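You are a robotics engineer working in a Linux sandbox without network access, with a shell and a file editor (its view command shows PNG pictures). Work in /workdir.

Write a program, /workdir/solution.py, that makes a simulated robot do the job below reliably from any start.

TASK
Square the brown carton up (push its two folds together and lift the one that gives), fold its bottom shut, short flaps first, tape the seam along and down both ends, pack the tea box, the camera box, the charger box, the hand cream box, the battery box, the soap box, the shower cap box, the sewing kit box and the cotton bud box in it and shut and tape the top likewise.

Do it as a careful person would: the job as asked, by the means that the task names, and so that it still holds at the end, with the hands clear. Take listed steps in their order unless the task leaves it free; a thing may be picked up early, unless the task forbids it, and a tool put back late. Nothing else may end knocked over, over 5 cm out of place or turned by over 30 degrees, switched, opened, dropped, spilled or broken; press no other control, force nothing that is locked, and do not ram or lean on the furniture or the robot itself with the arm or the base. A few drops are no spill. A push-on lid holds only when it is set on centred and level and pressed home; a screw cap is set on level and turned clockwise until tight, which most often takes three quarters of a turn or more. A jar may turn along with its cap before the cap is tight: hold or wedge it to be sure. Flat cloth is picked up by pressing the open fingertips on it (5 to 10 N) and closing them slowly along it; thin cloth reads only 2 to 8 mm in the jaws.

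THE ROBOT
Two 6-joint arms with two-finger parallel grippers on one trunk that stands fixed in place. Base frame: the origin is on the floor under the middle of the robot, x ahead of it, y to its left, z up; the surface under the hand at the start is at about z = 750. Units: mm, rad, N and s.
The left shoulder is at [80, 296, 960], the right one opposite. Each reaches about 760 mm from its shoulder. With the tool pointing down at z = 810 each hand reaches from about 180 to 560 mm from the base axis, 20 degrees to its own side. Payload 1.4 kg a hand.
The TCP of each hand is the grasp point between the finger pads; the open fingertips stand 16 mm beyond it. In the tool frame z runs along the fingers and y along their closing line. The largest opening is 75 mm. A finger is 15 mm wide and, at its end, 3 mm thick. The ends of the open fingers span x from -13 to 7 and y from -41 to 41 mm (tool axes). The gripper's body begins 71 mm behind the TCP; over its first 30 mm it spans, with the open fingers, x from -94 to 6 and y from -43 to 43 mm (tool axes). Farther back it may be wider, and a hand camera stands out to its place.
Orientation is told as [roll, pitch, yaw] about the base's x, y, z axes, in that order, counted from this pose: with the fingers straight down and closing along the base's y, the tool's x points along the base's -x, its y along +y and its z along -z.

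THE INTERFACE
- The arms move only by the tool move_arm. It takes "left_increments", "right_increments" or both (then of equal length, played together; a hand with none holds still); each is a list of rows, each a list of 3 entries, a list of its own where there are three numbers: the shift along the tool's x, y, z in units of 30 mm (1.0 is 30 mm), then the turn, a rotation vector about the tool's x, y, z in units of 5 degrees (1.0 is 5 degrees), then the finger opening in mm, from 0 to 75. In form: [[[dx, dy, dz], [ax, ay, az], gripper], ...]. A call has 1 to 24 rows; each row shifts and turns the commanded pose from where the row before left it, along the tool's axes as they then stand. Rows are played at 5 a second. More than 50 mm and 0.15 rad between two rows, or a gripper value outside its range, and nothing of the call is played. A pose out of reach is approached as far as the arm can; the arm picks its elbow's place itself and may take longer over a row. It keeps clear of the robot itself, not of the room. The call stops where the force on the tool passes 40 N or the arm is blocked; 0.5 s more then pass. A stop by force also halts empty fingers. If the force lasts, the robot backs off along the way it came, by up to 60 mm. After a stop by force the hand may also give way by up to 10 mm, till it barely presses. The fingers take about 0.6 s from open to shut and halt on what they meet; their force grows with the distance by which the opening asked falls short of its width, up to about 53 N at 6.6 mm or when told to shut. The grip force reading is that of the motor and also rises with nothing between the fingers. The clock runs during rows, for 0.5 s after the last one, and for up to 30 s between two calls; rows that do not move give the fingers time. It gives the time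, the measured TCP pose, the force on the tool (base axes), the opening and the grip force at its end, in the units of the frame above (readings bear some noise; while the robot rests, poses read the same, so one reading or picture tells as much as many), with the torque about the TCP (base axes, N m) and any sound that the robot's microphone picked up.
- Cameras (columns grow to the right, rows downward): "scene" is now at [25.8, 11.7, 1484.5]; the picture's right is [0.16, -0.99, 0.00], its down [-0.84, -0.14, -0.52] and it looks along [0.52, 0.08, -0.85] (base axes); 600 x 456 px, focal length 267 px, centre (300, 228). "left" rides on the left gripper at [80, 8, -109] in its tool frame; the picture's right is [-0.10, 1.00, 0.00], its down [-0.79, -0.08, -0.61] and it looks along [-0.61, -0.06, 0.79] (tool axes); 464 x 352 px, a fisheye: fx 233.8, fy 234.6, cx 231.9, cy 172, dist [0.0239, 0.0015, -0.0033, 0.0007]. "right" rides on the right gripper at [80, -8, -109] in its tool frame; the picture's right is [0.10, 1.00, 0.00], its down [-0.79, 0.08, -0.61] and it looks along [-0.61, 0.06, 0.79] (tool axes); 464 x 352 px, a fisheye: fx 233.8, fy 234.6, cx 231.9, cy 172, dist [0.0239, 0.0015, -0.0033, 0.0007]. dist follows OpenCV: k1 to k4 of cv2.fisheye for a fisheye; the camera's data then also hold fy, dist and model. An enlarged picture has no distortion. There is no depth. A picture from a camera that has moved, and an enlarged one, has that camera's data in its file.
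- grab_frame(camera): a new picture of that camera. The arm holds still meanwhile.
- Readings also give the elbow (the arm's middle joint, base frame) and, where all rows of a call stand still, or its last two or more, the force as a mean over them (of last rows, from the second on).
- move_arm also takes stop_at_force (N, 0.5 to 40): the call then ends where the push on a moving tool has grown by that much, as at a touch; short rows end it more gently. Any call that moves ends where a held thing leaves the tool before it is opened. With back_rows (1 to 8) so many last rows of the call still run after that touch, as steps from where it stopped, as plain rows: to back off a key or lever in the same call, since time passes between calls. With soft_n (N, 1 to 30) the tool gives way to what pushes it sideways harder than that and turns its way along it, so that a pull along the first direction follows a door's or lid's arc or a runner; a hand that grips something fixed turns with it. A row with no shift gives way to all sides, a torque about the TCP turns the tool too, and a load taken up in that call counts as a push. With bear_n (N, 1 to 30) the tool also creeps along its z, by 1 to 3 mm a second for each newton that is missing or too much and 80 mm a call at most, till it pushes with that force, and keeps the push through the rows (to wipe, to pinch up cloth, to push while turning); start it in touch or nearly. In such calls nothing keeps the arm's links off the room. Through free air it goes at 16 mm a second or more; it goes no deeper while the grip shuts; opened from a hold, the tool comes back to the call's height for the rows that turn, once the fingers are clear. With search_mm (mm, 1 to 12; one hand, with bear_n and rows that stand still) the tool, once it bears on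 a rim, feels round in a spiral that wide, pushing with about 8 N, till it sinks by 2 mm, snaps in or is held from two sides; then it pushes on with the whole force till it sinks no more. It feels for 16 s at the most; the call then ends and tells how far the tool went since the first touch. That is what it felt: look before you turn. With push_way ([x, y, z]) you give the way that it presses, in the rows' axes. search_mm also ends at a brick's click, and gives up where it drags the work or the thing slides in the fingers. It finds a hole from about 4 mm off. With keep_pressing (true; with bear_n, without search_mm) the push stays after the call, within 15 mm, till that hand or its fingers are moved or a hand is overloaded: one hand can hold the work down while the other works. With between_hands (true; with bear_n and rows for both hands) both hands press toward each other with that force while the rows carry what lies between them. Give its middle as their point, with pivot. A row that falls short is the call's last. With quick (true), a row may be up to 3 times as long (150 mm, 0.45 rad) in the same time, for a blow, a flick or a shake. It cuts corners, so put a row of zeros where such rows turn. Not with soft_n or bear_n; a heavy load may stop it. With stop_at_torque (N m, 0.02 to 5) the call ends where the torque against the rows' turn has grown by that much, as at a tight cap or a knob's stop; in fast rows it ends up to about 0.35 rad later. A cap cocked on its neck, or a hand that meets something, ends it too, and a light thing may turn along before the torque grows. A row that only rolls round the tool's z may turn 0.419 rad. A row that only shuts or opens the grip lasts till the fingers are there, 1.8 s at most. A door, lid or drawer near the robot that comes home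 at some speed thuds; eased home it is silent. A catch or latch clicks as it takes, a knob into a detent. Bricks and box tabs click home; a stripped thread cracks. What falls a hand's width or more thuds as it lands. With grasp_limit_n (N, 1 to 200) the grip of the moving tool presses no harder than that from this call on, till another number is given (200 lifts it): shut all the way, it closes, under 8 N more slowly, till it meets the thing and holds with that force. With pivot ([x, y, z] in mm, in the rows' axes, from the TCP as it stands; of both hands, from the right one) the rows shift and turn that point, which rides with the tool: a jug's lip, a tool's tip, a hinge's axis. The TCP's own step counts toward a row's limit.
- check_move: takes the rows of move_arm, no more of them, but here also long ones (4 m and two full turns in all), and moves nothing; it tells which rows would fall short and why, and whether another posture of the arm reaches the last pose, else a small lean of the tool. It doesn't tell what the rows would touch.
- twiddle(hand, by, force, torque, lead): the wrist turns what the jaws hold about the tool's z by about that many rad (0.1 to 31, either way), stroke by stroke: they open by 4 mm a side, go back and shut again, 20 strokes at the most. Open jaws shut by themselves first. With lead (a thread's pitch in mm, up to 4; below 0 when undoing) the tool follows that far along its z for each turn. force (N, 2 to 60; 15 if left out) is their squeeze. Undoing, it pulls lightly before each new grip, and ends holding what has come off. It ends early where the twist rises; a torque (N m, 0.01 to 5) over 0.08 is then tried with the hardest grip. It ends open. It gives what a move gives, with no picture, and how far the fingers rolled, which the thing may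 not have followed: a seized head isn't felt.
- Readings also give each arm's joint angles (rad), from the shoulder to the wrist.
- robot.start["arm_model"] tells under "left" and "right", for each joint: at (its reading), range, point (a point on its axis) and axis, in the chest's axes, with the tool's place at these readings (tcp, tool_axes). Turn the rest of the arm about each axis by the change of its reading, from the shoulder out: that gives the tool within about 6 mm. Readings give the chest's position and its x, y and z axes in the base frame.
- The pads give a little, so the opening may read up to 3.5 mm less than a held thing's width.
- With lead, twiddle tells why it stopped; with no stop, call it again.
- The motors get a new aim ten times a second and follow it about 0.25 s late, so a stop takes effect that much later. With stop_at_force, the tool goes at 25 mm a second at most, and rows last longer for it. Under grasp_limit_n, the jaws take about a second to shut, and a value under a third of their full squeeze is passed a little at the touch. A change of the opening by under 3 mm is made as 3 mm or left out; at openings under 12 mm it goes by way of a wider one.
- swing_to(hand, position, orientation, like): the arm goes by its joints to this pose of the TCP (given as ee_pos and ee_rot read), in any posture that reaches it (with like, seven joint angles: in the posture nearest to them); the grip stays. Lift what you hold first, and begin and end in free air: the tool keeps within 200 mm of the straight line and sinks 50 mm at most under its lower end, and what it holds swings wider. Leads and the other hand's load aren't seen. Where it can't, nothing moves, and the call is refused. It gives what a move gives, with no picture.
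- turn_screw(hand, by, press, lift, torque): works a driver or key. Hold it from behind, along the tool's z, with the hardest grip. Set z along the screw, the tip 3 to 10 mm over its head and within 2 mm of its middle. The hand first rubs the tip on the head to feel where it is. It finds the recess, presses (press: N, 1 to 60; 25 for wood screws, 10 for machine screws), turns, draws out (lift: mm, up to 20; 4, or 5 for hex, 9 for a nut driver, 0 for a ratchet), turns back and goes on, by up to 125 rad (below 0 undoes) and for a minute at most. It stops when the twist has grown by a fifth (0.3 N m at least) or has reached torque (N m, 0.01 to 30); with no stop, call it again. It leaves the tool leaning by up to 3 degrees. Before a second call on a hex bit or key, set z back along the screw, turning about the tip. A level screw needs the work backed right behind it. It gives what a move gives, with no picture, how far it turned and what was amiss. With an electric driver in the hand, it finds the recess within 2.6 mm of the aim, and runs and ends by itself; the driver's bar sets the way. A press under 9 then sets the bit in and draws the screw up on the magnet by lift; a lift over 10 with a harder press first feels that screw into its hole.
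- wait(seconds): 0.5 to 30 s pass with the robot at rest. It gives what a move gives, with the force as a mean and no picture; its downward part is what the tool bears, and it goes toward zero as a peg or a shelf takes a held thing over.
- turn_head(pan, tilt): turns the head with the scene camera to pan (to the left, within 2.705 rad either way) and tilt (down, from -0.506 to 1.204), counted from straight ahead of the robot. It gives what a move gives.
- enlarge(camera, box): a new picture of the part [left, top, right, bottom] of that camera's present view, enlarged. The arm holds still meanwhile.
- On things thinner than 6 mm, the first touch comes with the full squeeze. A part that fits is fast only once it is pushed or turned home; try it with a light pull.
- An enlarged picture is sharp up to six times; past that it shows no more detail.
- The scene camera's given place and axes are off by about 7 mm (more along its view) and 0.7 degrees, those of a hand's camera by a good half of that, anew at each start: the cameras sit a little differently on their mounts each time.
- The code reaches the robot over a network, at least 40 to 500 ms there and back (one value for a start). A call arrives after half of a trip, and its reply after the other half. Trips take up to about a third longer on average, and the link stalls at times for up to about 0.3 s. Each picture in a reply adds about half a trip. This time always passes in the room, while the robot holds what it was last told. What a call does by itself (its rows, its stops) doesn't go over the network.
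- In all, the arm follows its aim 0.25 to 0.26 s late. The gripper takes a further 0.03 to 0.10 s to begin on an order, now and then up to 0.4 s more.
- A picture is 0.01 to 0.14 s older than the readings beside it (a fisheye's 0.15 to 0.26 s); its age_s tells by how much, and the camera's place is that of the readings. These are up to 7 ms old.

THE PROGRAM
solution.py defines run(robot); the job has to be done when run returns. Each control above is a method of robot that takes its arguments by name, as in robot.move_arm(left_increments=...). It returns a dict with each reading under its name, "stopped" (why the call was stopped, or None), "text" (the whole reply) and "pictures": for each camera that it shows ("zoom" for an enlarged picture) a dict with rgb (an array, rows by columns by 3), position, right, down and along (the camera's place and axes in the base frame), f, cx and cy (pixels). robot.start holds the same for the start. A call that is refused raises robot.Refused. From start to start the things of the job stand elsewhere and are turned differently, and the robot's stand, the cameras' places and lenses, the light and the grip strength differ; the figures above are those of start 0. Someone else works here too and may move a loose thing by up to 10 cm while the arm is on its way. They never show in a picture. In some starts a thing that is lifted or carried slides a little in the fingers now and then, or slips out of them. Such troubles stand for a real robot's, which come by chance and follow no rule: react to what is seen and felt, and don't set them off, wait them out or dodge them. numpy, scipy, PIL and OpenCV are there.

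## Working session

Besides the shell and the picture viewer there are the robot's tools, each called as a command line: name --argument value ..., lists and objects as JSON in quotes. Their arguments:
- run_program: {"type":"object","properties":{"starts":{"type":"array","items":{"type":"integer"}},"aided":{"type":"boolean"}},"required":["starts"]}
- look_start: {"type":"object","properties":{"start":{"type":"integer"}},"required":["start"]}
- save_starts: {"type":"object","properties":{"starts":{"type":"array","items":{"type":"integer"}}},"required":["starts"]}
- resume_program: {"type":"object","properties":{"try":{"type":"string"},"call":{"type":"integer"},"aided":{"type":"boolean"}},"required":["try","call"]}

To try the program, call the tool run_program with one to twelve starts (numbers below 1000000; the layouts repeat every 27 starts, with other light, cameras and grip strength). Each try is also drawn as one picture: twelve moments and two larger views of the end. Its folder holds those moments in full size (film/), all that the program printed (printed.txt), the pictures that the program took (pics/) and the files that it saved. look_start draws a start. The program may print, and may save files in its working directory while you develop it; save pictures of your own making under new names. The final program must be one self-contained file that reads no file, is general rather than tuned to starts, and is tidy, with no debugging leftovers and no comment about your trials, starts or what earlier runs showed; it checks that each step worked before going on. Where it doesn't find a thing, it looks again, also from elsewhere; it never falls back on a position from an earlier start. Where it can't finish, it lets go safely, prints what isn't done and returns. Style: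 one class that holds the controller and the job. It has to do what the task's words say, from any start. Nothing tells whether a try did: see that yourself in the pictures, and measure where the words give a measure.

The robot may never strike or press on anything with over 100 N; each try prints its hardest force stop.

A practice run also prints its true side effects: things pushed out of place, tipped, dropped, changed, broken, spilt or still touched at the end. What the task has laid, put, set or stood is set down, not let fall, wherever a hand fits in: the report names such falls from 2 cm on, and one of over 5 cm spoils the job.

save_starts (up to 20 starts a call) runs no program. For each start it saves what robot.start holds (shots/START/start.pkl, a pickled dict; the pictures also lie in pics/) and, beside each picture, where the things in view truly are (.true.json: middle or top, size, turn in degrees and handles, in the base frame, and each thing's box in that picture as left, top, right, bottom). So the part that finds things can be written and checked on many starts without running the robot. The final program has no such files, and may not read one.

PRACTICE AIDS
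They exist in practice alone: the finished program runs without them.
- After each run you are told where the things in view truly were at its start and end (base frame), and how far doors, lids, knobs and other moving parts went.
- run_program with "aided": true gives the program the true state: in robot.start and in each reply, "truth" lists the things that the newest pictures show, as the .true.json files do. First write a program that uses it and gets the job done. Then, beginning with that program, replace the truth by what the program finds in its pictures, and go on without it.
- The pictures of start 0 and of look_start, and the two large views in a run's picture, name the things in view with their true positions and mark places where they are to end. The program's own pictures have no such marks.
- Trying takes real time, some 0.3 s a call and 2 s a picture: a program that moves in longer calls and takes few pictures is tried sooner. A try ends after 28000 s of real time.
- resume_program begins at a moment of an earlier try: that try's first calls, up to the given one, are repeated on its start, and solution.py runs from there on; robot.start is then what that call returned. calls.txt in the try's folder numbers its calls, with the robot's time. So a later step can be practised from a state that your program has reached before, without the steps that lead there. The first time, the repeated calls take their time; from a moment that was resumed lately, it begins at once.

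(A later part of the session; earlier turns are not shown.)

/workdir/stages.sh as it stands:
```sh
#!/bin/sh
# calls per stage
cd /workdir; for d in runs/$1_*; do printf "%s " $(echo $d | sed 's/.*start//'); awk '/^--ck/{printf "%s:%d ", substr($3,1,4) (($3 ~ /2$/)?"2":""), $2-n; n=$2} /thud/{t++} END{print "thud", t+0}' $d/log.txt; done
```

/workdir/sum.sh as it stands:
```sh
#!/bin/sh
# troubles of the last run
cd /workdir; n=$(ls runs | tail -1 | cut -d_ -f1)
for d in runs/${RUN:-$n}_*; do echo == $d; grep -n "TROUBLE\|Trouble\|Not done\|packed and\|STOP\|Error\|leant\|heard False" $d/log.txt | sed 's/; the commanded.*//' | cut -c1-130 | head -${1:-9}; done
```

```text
truly, at the end (base frame, mm): brown carton middle [531.0, -105.0, 802.0], turned -59.0 degrees; brown carton back top flap middle [422.0, -177.0, 853.0], turned to 90.2 degrees (shut 90.0, open 0.0); brown carton back wall middle [385.0, -199.0, 802.0], turned to 91.6 degrees (shut 90.0, open 0.0); brown carton right top flap middle [498.0, -220.0, 849.0], turned to 90.0 degrees (shut 90.0, open 0.0); brown carton right wall middle [521.0, -256.0, 802.0], turned to 88.4 degrees (shut 90.0, open 0.0); brown carton front top flap middle [494.0, -127.0, 853.0], turned to 90.3 degrees (shut 90.0, open 0.0); brown carton left top flap middle [419.0, -84.0, 849.0], turned to 90.0 degrees (shut 90.0, open 0.0); brown carton left wall middle [395.0, -48.0, 802.0], turned to 88.4 degrees (shut 90.0, open 0.0)
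truly, parts that move: brown carton back bottom flap turns from 90 (shut) to 0 (open) degrees: 0 at the start, 0 to 90.3 on the way, 90 at the end; brown carton front bottom flap turns from 90 (shut) to 0 (open) degrees: 0 at the start, -1.5 to 90.3 on the way, 90 at the end; brown carton left bottom flap turns from 90 (shut) to 0 (open) degrees: 0 at the start, -1.9 to 102.4 on the way, 89.7 at the end; brown carton back wall turns from 90 (shut) to 0 (open) degrees: 178 at the start, 60.4 to 178 on the way, 91.6 at the end; brown carton left wall turns from 90 (shut) to 0 (open) degrees: 2 at the start, 2 to 119.6 on the way, 88.4 at the end; brown carton back top flap turns from 90 (shut) to 0 (open) degrees: 0 at the start, -8.4 to 90.3 on the way, 90.2 at the end; brown carton left top flap turns from 90 (shut) to 0 (open) degrees: 0 at the start, -38.5 to 100.6 on the way, 90 at the end; brown carton front top flap turns from 90 (shut) to 0 (open) degrees: 0 at the start, -1.3 to 90.3 on the way, 90.3 at the end

start 2065: the program ran to its end; ended at 1756 s after 906 calls; force stops 1, the hardest at 40 N; side effects: none; picture: runs/168_start2065/film.png
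truly, at the start (base frame, mm): tea box middle [410.0, 145.0, 773.0], turned 170.0 degrees; brown carton inside top [422.0, -104.0, 838.0], turned -86.0 degrees; camera box middle [523.0, 260.0, 772.0], turned 47.0 degrees; charger box middle [503.0, 86.0, 767.0], turned -92.0 degrees; hand cream box middle [716.0, -38.0, 768.0], turned -68.0 degrees; battery box middle [712.0, -209.0, 764.0], turned 175.0 degrees; soap box middle [703.0, 85.0, 762.0], turned 47.0 degrees; shower cap box middle [744.0, 204.0, 762.0], turned 67.0 degrees; sewing kit box middle [611.0, 91.0, 760.0], turned -8.0 degrees; cotton bud box middle [692.0, -333.0, 761.0], turned -129.0 degrees; brown carton front bottom flap middle [372.0, -107.0, 752.0], turned to 0.0 degrees (shut 90.0, open 0.0); brown carton left bottom flap middle [374.0, -72.0, 759.0], turned to 0.0 degrees (shut 90.0, open 0.0); brown carton back bottom flap middle [384.0, -277.0, 762.0], turned to 0.0 degrees (shut 90.0, open 0.0); brown carton left wall middle [464.0, -66.0, 759.0], turned to 2.0 degrees (shut 90.0, open 0.0); brown carton back wall middle [477.0, -270.0, 762.0], turned to 178.0 degrees (shut 90.0, open 0.0); brown carton left top flap middle [554.0, -60.0, 759.0], turned to 0.0 degrees (shut 90.0, open 0.0)
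truly, at the end (base frame, mm): brown carton middle [546.0, -105.0, 802.0], turned -64.0 degrees; brown carton back top flap middle [432.0, -168.0, 853.0], turned to 90.0 degrees (shut 90.0, open 0.0); brown carton back wall middle [393.0, -187.0, 802.0], turned to 92.1 degrees (shut 90.0, open 0.0); brown carton right top flap middle [503.0, -217.0, 849.0], turned to 90.0 degrees (shut 90.0, open 0.0); brown carton right wall middle [524.0, -256.0, 802.0], turned to 87.9 degrees (shut 90.0, open 0.0); brown carton front top flap middle [508.0, -124.0, 853.0], turned to 90.2 degrees (shut 90.0, open 0.0); brown carton left top flap middle [436.0, -75.0, 849.0], turned to 90.0 degrees (shut 90.0, open 0.0); brown carton left wall middle [416.0, -37.0, 802.0], turned to 87.9 degrees (shut 90.0, open 0.0); blue tape gun middle [580.0, -541.0, 779.0], turned -22.0 degrees
truly, parts that move: brown carton front bottom flap turns from 90 (shut) to 0 (open) degrees: 0 at the start, -1.5 to 90.3 on the way, 90 at the end; brown carton left bottom flap turns from 90 (shut) to 0 (open) degrees: 0 at the start, -2.9 to 103.2 on the way, 89.7 at the end; brown carton back bottom flap turns from 90 (shut) to 0 (open) degrees: 0 at the start, -1.7 to 90.3 on the way, 90 at the end; brown carton left wall turns from 90 (shut) to 0 (open) degrees: 2 at the start, 2 to 121.4 on the way, 87.9 at the end; brown carton back wall turns from 90 (shut) to 0 (open) degrees: 178 at the start, 58.6 to 178 on the way, 92.1 at the end; brown carton left top flap turns from 90 (shut) to 0 (open) degrees: 0 at the start, -39.5 to 101.4 on the way, 90 at the end; brown carton back top flap turns from 90 (shut) to 0 (open) degrees: 0 at the start, -8.2 to 90 on the way, 90 at the end; brown carton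 front top flap turns from 90 (shut) to 0 (open) degrees: 0 at the start, -0.7 to 90.3 on the way, 90.2 at the end

start 2046: the program ran to its end; ended at 1216 s after 692 calls; force stops 0; side effects: none; picture: runs/168_start2046/film.png
truly, at the start (base frame, mm): brown carton middle [417.0, -58.0, 752.0], turned -82.0 degrees; tea box middle [387.0, 151.0, 773.0], turned 46.0 degrees; brown carton inside top [373.0, -64.0, 838.0], turned -82.0 degrees; camera box middle [353.0, 411.0, 772.0], turned -119.0 degrees; charger box middle [663.0, 209.0, 767.0], turned 72.0 degrees; hand cream box middle [324.0, 261.0, 768.0], turned -111.0 degrees; battery box middle [640.0, 33.0, 764.0], turned -81.0 degrees; soap box middle [537.0, 130.0, 762.0], turned -5.0 degrees; shower cap box middle [645.0, 117.0, 762.0], turned -38.0 degrees; sewing kit box middle [527.0, 242.0, 760.0], turned 43.0 degrees; cotton bud box middle [629.0, -46.0, 761.0], turned -16.0 degrees; brown carton left bottom flap middle [323.0, -36.0, 759.0], turned to 0.0 degrees (shut 90.0, open 0.0); brown carton front bottom flap middle [325.0, -72.0, 752.0], turned to 0.0 degrees (shut 90.0, open 0.0); brown carton left wall middle [412.0, -23.0, 759.0], turned to 2.0 degrees (shut 90.0, open 0.0); brown carton back bottom flap middle [349.0, -240.0, 762.0], turned to 0.0 degrees (shut 90.0, open 0.0); brown carton back wall middle [442.0, -226.0, 762.0], turned to 178.0 degrees (shut 90.0, open 0.0)
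truly, at the end (base frame, mm): brown carton middle [547.0, -113.0, 802.0], turned -59.0 degrees; brown carton back top flap middle [437.0, -183.0, 853.0], turned to 89.7 degrees (shut 90.0, open 0.0); brown carton back wall middle [399.0, -206.0, 802.0], turned to 91.5 degrees (shut 90.0, open 0.0); brown carton right top flap middle [512.0, -228.0, 849.0], turned to 90.0 degrees (shut 90.0, open 0.0); brown carton right wall middle [535.0, -264.0, 802.0], turned to 88.5 degrees (shut 90.0, open 0.0); blue tape gun middle [471.0, -449.0, 779.0], turned 20.0 degrees; brown carton left top flap middle [434.0, -91.0, 849.0], turned to 90.0 degrees (shut 90.0, open 0.0); brown carton front top flap middle [510.0, -135.0, 853.0], turned to 90.3 degrees (shut 90.0, open 0.0); brown carton left wall middle [411.0, -55.0, 802.0], turned to 88.5 degrees (shut 90.0, open 0.0)
truly, parts that move: brown carton left bottom flap turns from 90 (shut) to 0 (open) degrees: 0 at the start, -2.7 to 104 on the way, 89.7 at the end; brown carton front bottom flap turns from 90 (shut) to 0 (open) degrees: 0 at the start, -1.5 to 89.9 on the way, 89.9 at the end; brown carton left wall turns from 90 (shut) to 0 (open) degrees: 2 at the start, 2 to 122 on the way, 88.5 at the end; brown carton back bottom flap turns from 90 (shut) to 0 (open) degrees: 0 at the start, -1.5 to 90.3 on the way, 90 at the end; brown carton back wall turns from 90 (shut) to 0 (open) degrees: 178 at the start, 58 to 178 on the way, 91.5 at the end; brown carton back top flap turns from 90 (shut) to 0 (open) degrees: 0 at the start, -8.3 to 89.8 on the way, 89.7 at the end; brown carton left top flap turns from 90 (shut) to 0 (open) degrees: 0 at the start, -40.5 to 100.7 on the way, 90 at the end; brown carton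 front top flap turns from 90 (shut) to 0 (open) degrees: 0 at the start, -1.5 to 90.3 on the way, 90.3 at the end

start 2096: the program ran to its end; ended at 1313 s after 709 calls; force stops 0; side effects: none; picture: runs/168_start2096/film.png
truly, at the start (base frame, mm): brown carton middle [327.0, -76.0, 752.0], turned -77.0 degrees; tea box middle [428.0, 352.0, 773.0], turned -170.0 degrees; brown carton inside top [283.0, -86.0, 838.0], turned -77.0 degrees; camera box middle [628.0, 203.0, 772.0], turned 87.0 degrees; charger box middle [351.0, 131.0, 767.0], turned 56.0 degrees; hand cream box middle [359.0, 213.0, 768.0], turned -2.0 degrees; battery box middle [556.0, -54.0, 764.0], turned 4.0 degrees; soap box middle [258.0, 203.0, 762.0], turned -45.0 degrees; shower cap box middle [583.0, 96.0, 762.0], turned -104.0 degrees; sewing kit box middle [502.0, 259.0, 760.0], turned 20.0 degrees; cotton bud box middle [570.0, -213.0, 761.0], turned -101.0 degrees; brown carton left wall middle [319.0, -42.0, 759.0], turned to 2.0 degrees (shut 90.0, open 0.0); brown carton front bottom flap middle [235.0, -97.0, 752.0], turned to 0.0 degrees (shut 90.0, open 0.0); brown carton left bottom flap middle [231.0, -61.0, 759.0], turned to 0.0 degrees (shut 90.0, open 0.0); brown carton left top flap middle [407.0, -22.0, 759.0], turned to 0.0 degrees (shut 90.0, open 0.0); brown carton front top flap middle [418.0, -55.0, 752.0], turned to 0.0 degrees (shut 90.0, open 0.0)
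truly, at the end (base frame, mm): brown carton middle [538.0, -105.0, 802.0], turned -62.0 degrees; brown carton back top flap middle [426.0, -172.0, 853.0], turned to 89.8 degrees (shut 90.0, open 0.0); brown carton back wall middle [388.0, -193.0, 802.0], turned to 92.1 degrees (shut 90.0, open 0.0); brown carton right top flap middle [499.0, -219.0, 849.0], turned to 90.0 degrees (shut 90.0, open 0.0); brown carton right wall middle [521.0, -256.0, 802.0], turned to 87.9 degrees (shut 90.0, open 0.0); brown carton front top flap middle [500.0, -126.0, 853.0], turned to 90.3 degrees (shut 90.0, open 0.0); brown carton left top flap middle [427.0, -79.0, 849.0], turned to 90.0 degrees (shut 90.0, open 0.0); blue tape gun middle [513.0, -470.0, 779.0], turned 1.0 degrees; brown carton left wall middle [405.0, -42.0, 802.0], turned to 87.9 degrees (shut 90.0, open 0.0)
truly, parts that move: brown carton left wall turns from 90 (shut) to 0 (open) degrees: 2 at the start, 2 to 121 on the way, 87.9 at the end; brown carton front bottom flap turns from 90 (shut) to 0 (open) degrees: 0 at the start, -1.5 to 89.9 on the way, 89.9 at the end; brown carton left bottom flap turns from 90 (shut) to 0 (open) degrees: 0 at the start, -2.6 to 106.4 on the way, 89.7 at the end; brown carton left top flap turns from 90 (shut) to 0 (open) degrees: 0 at the start, -40.3 to 101.3 on the way, 90 at the end; brown carton front top flap turns from 90 (shut) to 0 (open) degrees: 0 at the start, -1.1 to 90.3 on the way, 90.3 at the end; brown carton back wall turns from 90 (shut) to 0 (open) degrees: 178 at the start, 59 to 178 on the way, 92.1 at the end; brown carton back bottom flap turns from 90 (shut) to 0 (open) degrees: 0 at the start, -1.5 to 90.3 on the way, 90 at the end; brown carton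 back top flap turns from 90 (shut) to 0 (open) degrees: 0 at the start, -9.2 to 89.9 on the way, 89.8 at the end

start 2083: the program ran to its end; ended at 1601 s after 799 calls; force stops 0; side effects: none; picture: runs/168_start2083/film.png
truly, at the start (base frame, mm): brown carton middle [325.0, -192.0, 752.0], turned -133.0 degrees; tea box middle [503.0, 205.0, 773.0], turned 114.0 degrees; brown carton inside top [293.0, -162.0, 838.0], turned -133.0 degrees; camera box middle [426.0, 61.0, 772.0], turned 149.0 degrees; charger box middle [469.0, -40.0, 767.0], turned -59.0 degrees; hand cream box middle [606.0, -175.0, 768.0], turned -141.0 degrees; battery box middle [466.0, -313.0, 764.0], turned -17.0 degrees; soap box middle [534.0, 76.0, 762.0], turned -106.0 degrees; shower cap box middle [559.0, -244.0, 762.0], turned -135.0 degrees; sewing kit box middle [600.0, -15.0, 760.0], turned -98.0 degrees; cotton bud box middle [384.0, -407.0, 761.0], turned 65.0 degrees; brown carton left wall middle [349.0, -167.0, 759.0], turned to 2.0 degrees (shut 90.0, open 0.0); brown carton front top flap middle [394.0, -256.0, 752.0], turned to 0.0 degrees (shut 90.0, open 0.0); brown carton left top flap middle [415.0, -228.0, 759.0], turned to 0.0 degrees (shut 90.0, open 0.0); brown carton back wall middle [210.0, -317.0, 762.0], turned to 178.0 degrees (shut 90.0, open 0.0); brown carton back top flap middle [278.0, -381.0, 762.0], turned to 0.0 degrees (shut 90.0, open 0.0)
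truly, at the end (base frame, mm): brown carton middle [533.0, -105.0, 802.0], turned -60.0 degrees; brown carton back top flap middle [423.0, -175.0, 853.0], turned to 89.8 degrees (shut 90.0, open 0.0); brown carton back wall middle [386.0, -197.0, 802.0], turned to 92.0 degrees (shut 90.0, open 0.0); brown carton right top flap middle [498.0, -220.0, 849.0], turned to 90.0 degrees (shut 90.0, open 0.0); brown carton right wall middle [521.0, -256.0, 802.0], turned to 88.0 degrees (shut 90.0, open 0.0); carton leaflet middle [547.0, -453.0, 883.0], turned -136.0 degrees; brown carton front top flap middle [496.0, -127.0, 853.0], turned to 90.3 degrees (shut 90.0, open 0.0); brown carton left top flap middle [421.0, -82.0, 849.0], turned to 90.0 degrees (shut 90.0, open 0.0); brown carton left wall middle [398.0, -46.0, 802.0], turned to 88.0 degrees (shut 90.0, open 0.0); blue tape gun middle [91.0, -566.0, 779.0], turned -22.0 degrees
truly, parts that move: brown carton left wall turns from 90 (shut) to 0 (open) degrees: 2 at the start, 2 to 123.6 on the way, 88 at the end; brown carton front top flap turns from 90 (shut) to 0 (open) degrees: 0 at the start, -0.4 to 90.3 on the way, 90.3 at the end; brown carton left top flap turns from 90 (shut) to 0 (open) degrees: 0 at the start, -38.5 to 100.2 on the way, 90 at the end; brown carton back wall turns from 90 (shut) to 0 (open) degrees: 178 at the start, 56.4 to 178 on the way, 92 at the end; brown carton back top flap turns from 90 (shut) to 0 (open) degrees: 0 at the start, -9 to 89.9 on the way, 89.8 at the end; brown carton back bottom flap turns from 90 (shut) to 0 (open) degrees: 0 at the start, -1.2 to 90.3 on the way, 90 at the end; brown carton left bottom flap turns from 90 (shut) to 0 (open) degrees: 0 at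 the start, -2.6 to 106.2 on the way, 89.7 at the end; brown carton front bottom flap turns from 90 (shut) to 0 (open) degrees: 0 at the start, -1.5 to 90 on the way, 90 at the end

start 1071: the program ran to its end; ended at 1486 s after 850 calls; force stops 0; side effects: none; picture: runs/168_start1071/film.png
truly, at the start (base frame, mm): brown carton middle [439.0, -119.0, 752.0], turned -83.0 degrees; tea box middle [591.0, 178.0, 773.0], turned -53.0 degrees; brown carton inside top [395.0, -125.0, 838.0], turned -83.0 degrees; camera box middle [490.0, 66.0, 772.0], turned -126.0 degrees; charger box middle [603.0, 279.0, 767.0], turned -104.0 degrees; hand cream box middle [393.0, 282.0, 768.0], turned -67.0 degrees; battery box middle [748.0, 44.0, 764.0], turned -121.0 degrees; soap box middle [389.0, 100.0, 762.0], turned -180.0 degrees; shower cap box middle [646.0, -296.0, 762.0], turned 79.0 degrees; sewing kit box middle [626.0, -37.0, 760.0], turned 120.0 degrees; cotton bud box middle [711.0, -141.0, 761.0], turned 52.0 degrees; brown carton left bottom flap middle [345.0, -96.0, 759.0], turned to 0.0 degrees (shut 90.0, open 0.0); brown carton front bottom flap middle [346.0, -131.0, 752.0], turned to 0.0 degrees (shut 90.0, open 0.0); brown carton back bottom flap middle [368.0, -300.0, 762.0], turned to 0.0 degrees (shut 90.0, open 0.0); brown carton left wall middle [434.0, -84.0, 759.0], turned to 2.0 degrees (shut 90.0, open 0.0); brown carton back wall middle [461.0, -287.0, 762.0], turned to 178.0 degrees (shut 90.0, open 0.0)
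truly, at the end (base frame, mm): brown carton middle [531.0, -111.0, 802.0], turned -58.0 degrees; brown carton back top flap middle [423.0, -183.0, 853.0], turned to 90.1 degrees (shut 90.0, open 0.0); brown carton back wall middle [386.0, -206.0, 802.0], turned to 91.5 degrees (shut 90.0, open 0.0); brown carton right top flap middle [499.0, -225.0, 849.0], turned to 90.0 degrees (shut 90.0, open 0.0); brown carton right wall middle [523.0, -262.0, 802.0], turned to 88.5 degrees (shut 90.0, open 0.0); brown carton left top flap middle [418.0, -91.0, 849.0], turned to 90.0 degrees (shut 90.0, open 0.0); brown carton front top flap middle [495.0, -133.0, 853.0], turned to 90.3 degrees (shut 90.0, open 0.0); brown carton left wall middle [394.0, -55.0, 802.0], turned to 88.5 degrees (shut 90.0, open 0.0)
truly, parts that move: brown carton left bottom flap turns from 90 (shut) to 0 (open) degrees: 0 at the start, -1.8 to 100.8 on the way, 89.7 at the end; brown carton front bottom flap turns from 90 (shut) to 0 (open) degrees: 0 at the start, -1.5 to 90.3 on the way, 90 at the end; brown carton back bottom flap turns from 90 (shut) to 0 (open) degrees: 0 at the start, 0 to 90.3 on the way, 90 at the end; brown carton left wall turns from 90 (shut) to 0 (open) degrees: 2 at the start, 2 to 121.2 on the way, 88.5 at the end; brown carton back wall turns from 90 (shut) to 0 (open) degrees: 178 at the start, 58.8 to 178 on the way, 91.5 at the end; brown carton back top flap turns from 90 (shut) to 0 (open) degrees: 0 at the start, -7.9 to 90.1 on the way, 90.1 at the end; brown carton left top flap turns from 90 (shut) to 0 (open) degrees: 0 at the start, -39.3 to 100.9 on the way, 90 at the end; brown carton front top flap turns from 90 (shut) to 0 (open) degrees: 0 at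 the start, -1 to 90.3 on the way, 90.3 at the end

start 1090: the program ran to its end; ended at 281 s after 189 calls; force stops 0; side effects: none; picture: runs/168_start1090/film.png
truly, at the start (base frame, mm): tea box middle [403.0, 135.0, 773.0], turned 112.0 degrees; brown carton inside top [482.0, -99.0, 838.0], turned -107.0 degrees; camera box middle [529.0, 211.0, 772.0], turned -148.0 degrees; charger box middle [496.0, 83.0, 767.0], turned -84.0 degrees; hand cream box middle [636.0, 192.0, 768.0], turned 23.0 degrees; battery box middle [759.0, -95.0, 764.0], turned -129.0 degrees; soap box middle [411.0, 292.0, 762.0], turned 92.0 degrees; shower cap box middle [617.0, 82.0, 762.0], turned 98.0 degrees; sewing kit box middle [697.0, 114.0, 760.0], turned -166.0 degrees; cotton bud box middle [735.0, -188.0, 761.0], turned 53.0 degrees; brown carton front bottom flap middle [434.0, -84.0, 752.0], turned to 0.0 degrees (shut 90.0, open 0.0); brown carton back bottom flap middle [386.0, -247.0, 762.0], turned to 0.0 degrees (shut 90.0, open 0.0); brown carton left bottom flap middle [448.0, -52.0, 759.0], turned to 0.0 degrees (shut 90.0, open 0.0); brown carton right bottom flap middle [379.0, -282.0, 755.0], turned to -0.0 degrees (shut 90.0, open 0.0); brown carton back wall middle [476.0, -274.0, 762.0], turned to 178.0 degrees (shut 90.0, open 0.0); brown carton left wall middle [534.0, -78.0, 759.0], turned to 2.0 degrees (shut 90.0, open 0.0)
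truly, at the end (base frame, mm): brown carton middle [508.0, -116.0, 752.0], turned -106.0 degrees; tea box middle [450.0, 391.0, 773.0], turned -166.0 degrees; brown carton inside top [465.0, -104.0, 838.0], turned -106.0 degrees; camera box middle [529.0, 211.0, 772.0], turned -148.0 degrees; charger box middle [582.0, 390.0, 767.0], turned 10.0 degrees; hand cream box middle [636.0, 192.0, 768.0], turned 23.0 degrees; battery box middle [697.0, -113.0, 764.0], turned -129.0 degrees; soap box middle [411.0, 292.0, 762.0], turned 92.0 degrees; shower cap box middle [496.0, 307.0, 762.0], turned 91.0 degrees; sewing kit box middle [668.0, 122.0, 760.0], turned -167.0 degrees; cotton bud box middle [705.0, -192.0, 761.0], turned 52.0 degrees; brown carton back bottom flap middle [371.0, -254.0, 762.0], turned to 0.0 degrees (shut 90.0, open 0.0); brown carton back wall middle [462.0, -280.0, 762.0], turned to 178.0 degrees (shut 90.0, open 0.0); brown carton back top flap middle [552.0, -305.0, 762.0], turned to 0.0 degrees (shut 90.0, open 0.0); brown carton front bottom flap middle [418.0, -90.0, 752.0], turned to 0.0 degrees (shut 90.0, open 0.0); brown carton left bottom flap middle [432.0, -58.0, 759.0], turned to 0.0 degrees (shut 90.0, open 0.0)
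truly, parts that move: brown carton front bottom flap turns from 90 (shut) to 0 (open) degrees: 0 at the start, 0 to 0 on the way, 0 at the end; brown carton back bottom flap turns from 90 (shut) to 0 (open) degrees: 0 at the start, 0 to 0 on the way, 0 at the end; brown carton left bottom flap turns from 90 (shut) to 0 (open) degrees: 0 at the start, 0 to 0 on the way, 0 at the end; brown carton right bottom flap turns from 90 (shut) to 0 (open) degrees: -0 at the start, -0 to -0 on the way, -0 at the end; brown carton back wall turns from 90 (shut) to 0 (open) degrees: 178 at the start, 178 to 178 on the way, 178 at the end; brown carton left wall turns from 90 (shut) to 0 (open) degrees: 2 at the start, 2 to 2 on the way, 2 at the end; brown carton back top flap turns from 90 (shut) to 0 (open) degrees: 0 at the start, 0 to 0 on the way, 0 at the end; brown carton left top flap turns from 90 (shut) to 0 (open) degrees: 0 at the start, 0 to 0.3 on the way, 0.3 at the end

start 1024: the program ran to its end; ended at 1224 s after 702 calls; force stops 1, the hardest at 40 N; side effects: none; picture: runs/168_start1024/film.png
truly, at the start (base frame, mm): brown carton middle [330.0, 36.0, 752.0], turned -92.0 degrees; tea box middle [360.0, 404.0, 773.0], turned 20.0 degrees; brown carton inside top [285.0, 37.0, 838.0], turned -92.0 degrees; camera box middle [540.0, 139.0, 772.0], turned 159.0 degrees; charger box middle [299.0, 236.0, 767.0], turned 112.0 degrees; hand cream box middle [437.0, 200.0, 768.0], turned -50.0 degrees; battery box middle [600.0, -40.0, 764.0], turned 23.0 degrees; soap box middle [502.0, 405.0, 762.0], turned -55.0 degrees; shower cap box middle [542.0, 232.0, 762.0], turned -24.0 degrees; sewing kit box middle [462.0, 317.0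, 760.0], turned -41.0 degrees; cotton bud box middle [544.0, -159.0, 761.0], turned 104.0 degrees; brown carton back bottom flap middle [231.0, -131.0, 762.0], turned to 0.0 degrees (shut 90.0, open 0.0); brown carton front bottom flap middle [236.0, 38.0, 752.0], turned to 0.0 degrees (shut 90.0, open 0.0); brown carton back wall middle [325.0, -134.0, 762.0], turned to 178.0 degrees (shut 90.0, open 0.0); brown carton left bottom flap middle [241.0, 73.0, 759.0], turned to 0.0 degrees (shut 90.0, open 0.0); brown carton left wall middle [331.0, 71.0, 759.0], turned to 2.0 degrees (shut 90.0, open 0.0)
truly, at the end (base frame, mm): brown carton middle [524.0, -77.0, 802.0], turned -60.0 degrees; blue tape gun middle [395.0, -343.0, 779.0], turned 15.0 degrees; brown carton back top flap middle [413.0, -146.0, 853.0], turned to 89.7 degrees (shut 90.0, open 0.0); brown carton right top flap middle [489.0, -190.0, 849.0], turned to 90.0 degrees (shut 90.0, open 0.0); brown carton back wall middle [376.0, -167.0, 802.0], turned to 91.4 degrees (shut 90.0, open 0.0); brown carton right wall middle [511.0, -227.0, 802.0], turned to 88.6 degrees (shut 90.0, open 0.0); brown carton front top flap middle [487.0, -98.0, 853.0], turned to 90.3 degrees (shut 90.0, open 0.0); brown carton left top flap middle [411.0, -53.0, 849.0], turned to 90.0 degrees (shut 90.0, open 0.0); brown carton left wall middle [389.0, -17.0, 802.0], turned to 88.6 degrees (shut 90.0, open 0.0)
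truly, parts that move: brown carton back bottom flap turns from 90 (shut) to 0 (open) degrees: 0 at the start, -0.4 to 90.3 on the way, 90 at the end; brown carton front bottom flap turns from 90 (shut) to 0 (open) degrees: 0 at the start, -2.5 to 90 on the way, 90 at the end; brown carton back wall turns from 90 (shut) to 0 (open) degrees: 178 at the start, 58.3 to 178 on the way, 91.4 at the end; brown carton left bottom flap turns from 90 (shut) to 0 (open) degrees: 0 at the start, -3.1 to 103.8 on the way, 89.7 at the end; brown carton left wall turns from 90 (shut) to 0 (open) degrees: 2 at the start, 2 to 121.7 on the way, 88.6 at the end; brown carton back top flap turns from 90 (shut) to 0 (open) degrees: 0 at the start, -7.6 to 89.8 on the way, 89.7 at the end; brown carton left top flap turns from 90 (shut) to 0 (open) degrees: 0 at the start, -40.7 to 101.1 on the way, 90 at the end; brown carton front top flap turns from 90 (shut) to 0 (open) degrees: 0 at the start, -1 to 90.3 on the way, 90.3 at the end

start 2053: the program ran to its end; ended at 1637 s after 978 calls; force stops 0; side effects: none; picture: runs/168_start2053/film.png
truly, at the start (base frame, mm): tea box middle [409.0, 318.0, 773.0], turned -147.0 degrees; brown carton inside top [425.0, -60.0, 838.0], turned -90.0 degrees; camera box middle [517.0, 304.0, 772.0], turned 94.0 degrees; charger box middle [616.0, 211.0, 767.0], turned -134.0 degrees; hand cream box middle [540.0, 130.0, 768.0], turned -87.0 degrees; battery box middle [711.0, -104.0, 764.0], turned -3.0 degrees; soap box middle [449.0, 214.0, 762.0], turned 11.0 degrees; shower cap box middle [713.0, 95.0, 762.0], turned -14.0 degrees; sewing kit box middle [340.0, 221.0, 760.0], turned 140.0 degrees; cotton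 bud box middle [660.0, -239.0, 761.0], turned 65.0 degrees; brown carton left bottom flap middle [380.0, -25.0, 759.0], turned to 0.0 degrees (shut 90.0, open 0.0); brown carton front bottom flap middle [376.0, -60.0, 752.0], turned to 0.0 degrees (shut 90.0, open 0.0); brown carton back bottom flap middle [376.0, -230.0, 762.0], turned to 0.0 degrees (shut 90.0, open 0.0); brown carton left wall middle [470.0, -25.0, 759.0], turned to 2.0 degrees (shut 90.0, open 0.0); brown carton back wall middle [470.0, -230.0, 762.0], turned to 178.0 degrees (shut 90.0, open 0.0); brown carton left top flap middle [560.0, -25.0, 759.0], turned to 0.0 degrees (shut 90.0, open 0.0)
truly, at the end (base frame, mm): brown carton middle [489.0, -4.0, 803.0], turned -88.0 degrees; tea box middle [425.0, 44.0, 781.0], turned 96.0 degrees; brown carton inside top [402.0, -7.0, 758.0], turned -88.0 degrees; camera box middle [438.0, -41.0, 780.0], turned -87.0 degrees; charger box middle [366.0, -51.0, 774.0], turned 94.0 degrees; battery box middle [431.0, 40.0, 818.0], turned -86.0 degrees; soap box middle [410.0, 430.0, 762.0], turned 4.0 degrees; shower cap box middle [388.0, 427.0, 786.0], turned 20.0 degrees; sewing kit box middle [390.0, 304.0, 760.0], turned 91.0 degrees; cotton bud box middle [327.0, 373.0, 761.0], turned 29.0 degrees; brown carton right top flap middle [408.0, -158.0, 884.0], turned to -36.8 degrees (shut 90.0, open 0.0); brown carton left top flap middle [395.0, 137.0, 884.0], turned to -36.8 degrees (shut 90.0, open 0.0); brown carton right wall middle [406.0, -132.0, 803.0], turned to 87.7 degrees (shut 90.0, open 0.0); brown carton left wall middle [398.0, 112.0, 803.0], turned to 87.7 degrees (shut 90.0, open 0.0); brown carton back top flap middle [316.0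, -16.0, 896.0], turned to 1.2 degrees (shut 90.0, open 0.0); blue tape gun middle [493.0, -456.0, 779.0], turned 0.0 degrees
truly, parts that move: brown carton left bottom flap turns from 90 (shut) to 0 (open) degrees: 0 at the start, -2.5 to 105.8 on the way, 89.8 at the end; brown carton front bottom flap turns from 90 (shut) to 0 (open) degrees: 0 at the start, -1.5 to 89.8 on the way, 89.7 at the end; brown carton back bottom flap turns from 90 (shut) to 0 (open) degrees: 0 at the start, 0 to 90.3 on the way, 90.1 at the end; brown carton left wall turns from 90 (shut) to 0 (open) degrees: 2 at the start, 2 to 119.4 on the way, 87.7 at the end; brown carton back wall turns from 90 (shut) to 0 (open) degrees: 178 at the start, 60.6 to 178 on the way, 92.3 at the end; brown carton left top flap turns from 90 (shut) to 0 (open) degrees: 0 at the start, -41.4 to 0.9 on the way, -36.8 at the end; brown carton back top flap turns from 90 (shut) to 0 (open) degrees: 0 at the start, 0 to 1.3 on the way, 1.2 at the end; brown carton front top flap turns from 90 (shut) to 0 (open) degrees: 0 at the start, -1 to 0 on the way, -1 at the end
```

```bash
cd /workdir && cp -r src tmp/src_168 && RUN=168 ./sum.sh; ./stages.sh 168
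```

```text
== runs/168_start1024
27:STOP 161 stopped in row 3 (left hand): the force on the tool passed its limit at 40 N (the readings are from after the 
40:TEXT 221 the right forearm leant on something, up to 6 N
134:The carton is packed and taped.
== runs/168_start1071
148:The carton is packed and taped.
== runs/168_start1090
24:TROUBLE 136 clear_work_area:2109 next_clearing:1970
25:Trouble: The truth value of an array with more than one element is ambiguous. Use a.any() or a.all()
26:TROUBLE 146 clear_work_area:2109 next_clearing:1970
27:Trouble: The truth value of an array with more than one element is ambiguous. Use a.any() or a.all()
28:TROUBLE 156 clear_work_area:2109 next_clearing:1970
29:Trouble: The truth value of an array with more than one element is ambiguous. Use a.any() or a.all()
30:TROUBLE 166 clear_work_area:2109 next_clearing:1970
31:Trouble: The truth value of an array with more than one element is ambiguous. Use a.any() or a.all()
34:Not done: clearing the work area, squaring the carton, shutting and taping the bottom, turning the carton over, packing the box
== runs/168_start2028
131:The carton is packed and taped.
== runs/168_start2046
38:TEXT 209 the right forearm leant on something, up to 5 N
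128:The carton is packed and taped.
== runs/168_start2053
102:TROUBLE 650 pack:2241
103:Trouble: cannot pack the soap box
119:TROUBLE 756 pack:2241
120:Trouble: cannot pack the soap box
137:TROUBLE 862 pack:2241
138:Trouble: cannot pack the soap box
154:TROUBLE 951 pack:2241
155:Trouble: cannot pack the soap box
158:Not done: packing the boxes, shutting and taping the top.
== runs/168_start2065
50:STOP 320 stopped in row 5 (right hand): the force on the tool passed its limit at 40 N (the readings are from after the
166:The carton is packed and taped.
== runs/168_start2083
148:The carton is packed and taped.
== runs/168_start2091
143:The carton is packed and taped.
== runs/168_start2095
46:TEXT 251 the right forearm leant on something, up to 6 N
140:The carton is packed and taped.
== runs/168_start2096
58:TROUBLE 309 turn_over:1818 erect:1380 pinch_short_flaps:1419 check_pinch:1335
59:Trouble: the left hand does not hold its flap
136:The carton is packed and taped.
== runs/168_start2097
66:TROUBLE 358 <lambda>:2284 close:1768 tape:1729
67:Trouble: the tape does not cover the seam and both ends
172:The carton is packed and taped.
1024 stoc:27 gun:15 clea:96 lyin:38 stan:12 crea:18 shor:11 long:26 tape:50 upri:31 spla:5 pack:237 move:14 crea2:16 shor2:11 long2:27 tape2:49 thud 0
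1071 stoc:27 gun:15 clea:224 lyin:25 stan:10 crea:15 shor:13 long:28 tape:52 upri:33 spla:5 pack:261 move:14 crea2:17 shor2:12 long2:26 tape2:50 thud 0
1090 stoc:27 gun:19 thud 0
2028 stoc:27 gun:15 clea:154 lyin:28 stan:12 crea:17 shor:14 long:26 tape:47 upri:28 spla:5 pack:223 move:15 crea2:15 shor2:12 long2:27 tape2:51 thud 0
2046 stoc:27 gun:15 clea:103 lyin:23 stan:10 crea:16 shor:11 long:26 tape:48 upri:27 spla:5 pack:242 move:14 crea2:17 shor2:14 long2:26 tape2:48 thud 0
2053 stoc:27 gun:15 clea:161 lyin:25 stan:12 crea:16 shor:11 long:27 tape:52 upri:32 spla:5 thud 0
2065 stoc:27 gun:20 clea:258 lyin:28 stan:10 crea:16 shor:12 long:26 tape:50 upri:27 spla:5 pack:286 move:14 crea2:17 shor2:13 long2:27 tape2:49 thud 0
2083 stoc:31 gun:20 clea:186 lyin:36 stan:10 crea:16 shor:12 long:26 tape:51 upri:28 spla:5 pack:229 move:14 crea2:16 shor2:13 long2:26 tape2:49 thud 0
2091 stoc:27 gun:15 clea:172 lyin:25 stan:11 crea:16 shor:12 long:26 tape:47 upri:27 spla:5 pack:247 move:16 crea2:17 shor2:12 long2:27 tape2:51 thud 0
2095 stoc:27 gun:15 clea:141 lyin:25 stan:12 crea:16 shor:11 long:26 tape:51 upri:27 spla:5 pack:227 move:14 crea2:17 shor2:14 long2:26 tape2:47 thud 0
2096 stoc:27 gun:18 clea:95 lyin:32 stan:10 crea:15 shor:11 long:26 tape:54 upri:49 spla:5 pack:226 move:15 crea2:17 shor2:11 long2:27 tape2:49 thud 0
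2097 stoc:27 gun:15 clea:178 lyin:26 stan:10 crea:18 shor:11 long:26 long:60 tape:49 upri:27 spla:5 pack:273 move:14 crea2:15 shor2:11 long2:26 gun22:17 tape2:49 thud 0
```

```bash
cd /workdir && wc -l src/*.py && cat runs/168_start1090/log.txt | cut -c1-220 | head -120
```

```text
   227 src/a_head.py
   190 src/a_vision.py
   156 src/a_wcarton.py
    52 src/a_xgun.py
   232 src/b_motion.py
   246 src/c_look.py
   716 src/d_job.py
   299 src/e_boxes.py
   126 src/f_pack.py
    53 src/g_run.py
  2297 total
7 carton 489 -194 -16 2 L q=0.80 
sightings [20, 24] [True, True]
cal [-0.  -0.4  0.1  0.5  0.1 -1.6] [-0.2  0.   0.1  0.9 -0.2  0.6] [ 1.4 -2.2 -1.4  0.   0.3  0.1] [-3.8  4.7  2.  -0.4  0.2 -0.1] [-0.6 -2.6  3.3  0.4 -0.2  0. ]
27 carton 499 -191 -16 2 L q=0.79 
LAYOUT left [238, 7] [ 500. -130.  750.] -0.0 [ 349.1 -645.   780. ] 19.944505189814876
--ck 27 stock t 44.5
29 gun [ 599. -505.] -15 m=0.81 None
31 gun [ 611. -511.] -14 m=0.82 None
45 gun [ 344. -652.] 19 m=0.83 None
--ck 46 gun t 75.1
51 charg l grasp c=0 pitch=75 at=[494.  85. 767.] d=[1. 2. 4.],2 sc=1.3 None
65 showe l grasp c=5 pitch=52 at=[616.  84. 762.] d=[3. 1. 4.],0 sc=1.8 None
    err pick [ 0. -0. -4.] op 75.0
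    err pick [ 1. -0. -4.] op 54.7
80 tea l grasp c=10 pitch=75 at=[401. 138. 773.] d=[ 2. -2.  1.],-0 sc=2.6 None
95 sewin l grasp c=10 pitch=42 at=[695. 116. 760.] d=[ 5. -1.  3.],-0 sc=2.2 None
    err pick [ 4. -1. 13.] op 62.6
103 sewin l pull c=13 pitch=56 at=[701. 115. 760.] d=[-4.  1.  3.],2 sc=2.2 None
111 carton 499 -191 -16 2 L q=0.80 
116 cotto r pull c=14 pitch=56 at=[ 736. -186.  761.] d=[-3. -3.  0.],-1 sc=1.8 None
124 carton 499 -191 -16 2 L q=0.80 
127 batte r pull c=22 pitch=48 at=[759. -93. 764.] d=[-0. -2.  2.],-2 sc=2.5 None
136 carton 484 -197 -15 2 L q=0.80 
TROUBLE 136 clear_work_area:2109 next_clearing:1970
Trouble: The truth value of an array with more than one element is ambiguous. Use a.any() or a.all()
TROUBLE 146 clear_work_area:2109 next_clearing:1970
Trouble: The truth value of an array with more than one element is ambiguous. Use a.any() or a.all()
TROUBLE 156 clear_work_area:2109 next_clearing:1970
Trouble: The truth value of an array with more than one element is ambiguous. Use a.any() or a.all()
TROUBLE 166 clear_work_area:2109 next_clearing:1970
Trouble: The truth value of an array with more than one element is ambiguous. Use a.any() or a.all()
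176 gun [ 344. -653.] 19 m=0.83 None
188 gun [ 613. -510.] -14 m=0.82 None
Not done: clearing the work area, squaring the carton, shutting and taping the bottom, turning the carton over, packing the boxes, shutting and taping the top.
```

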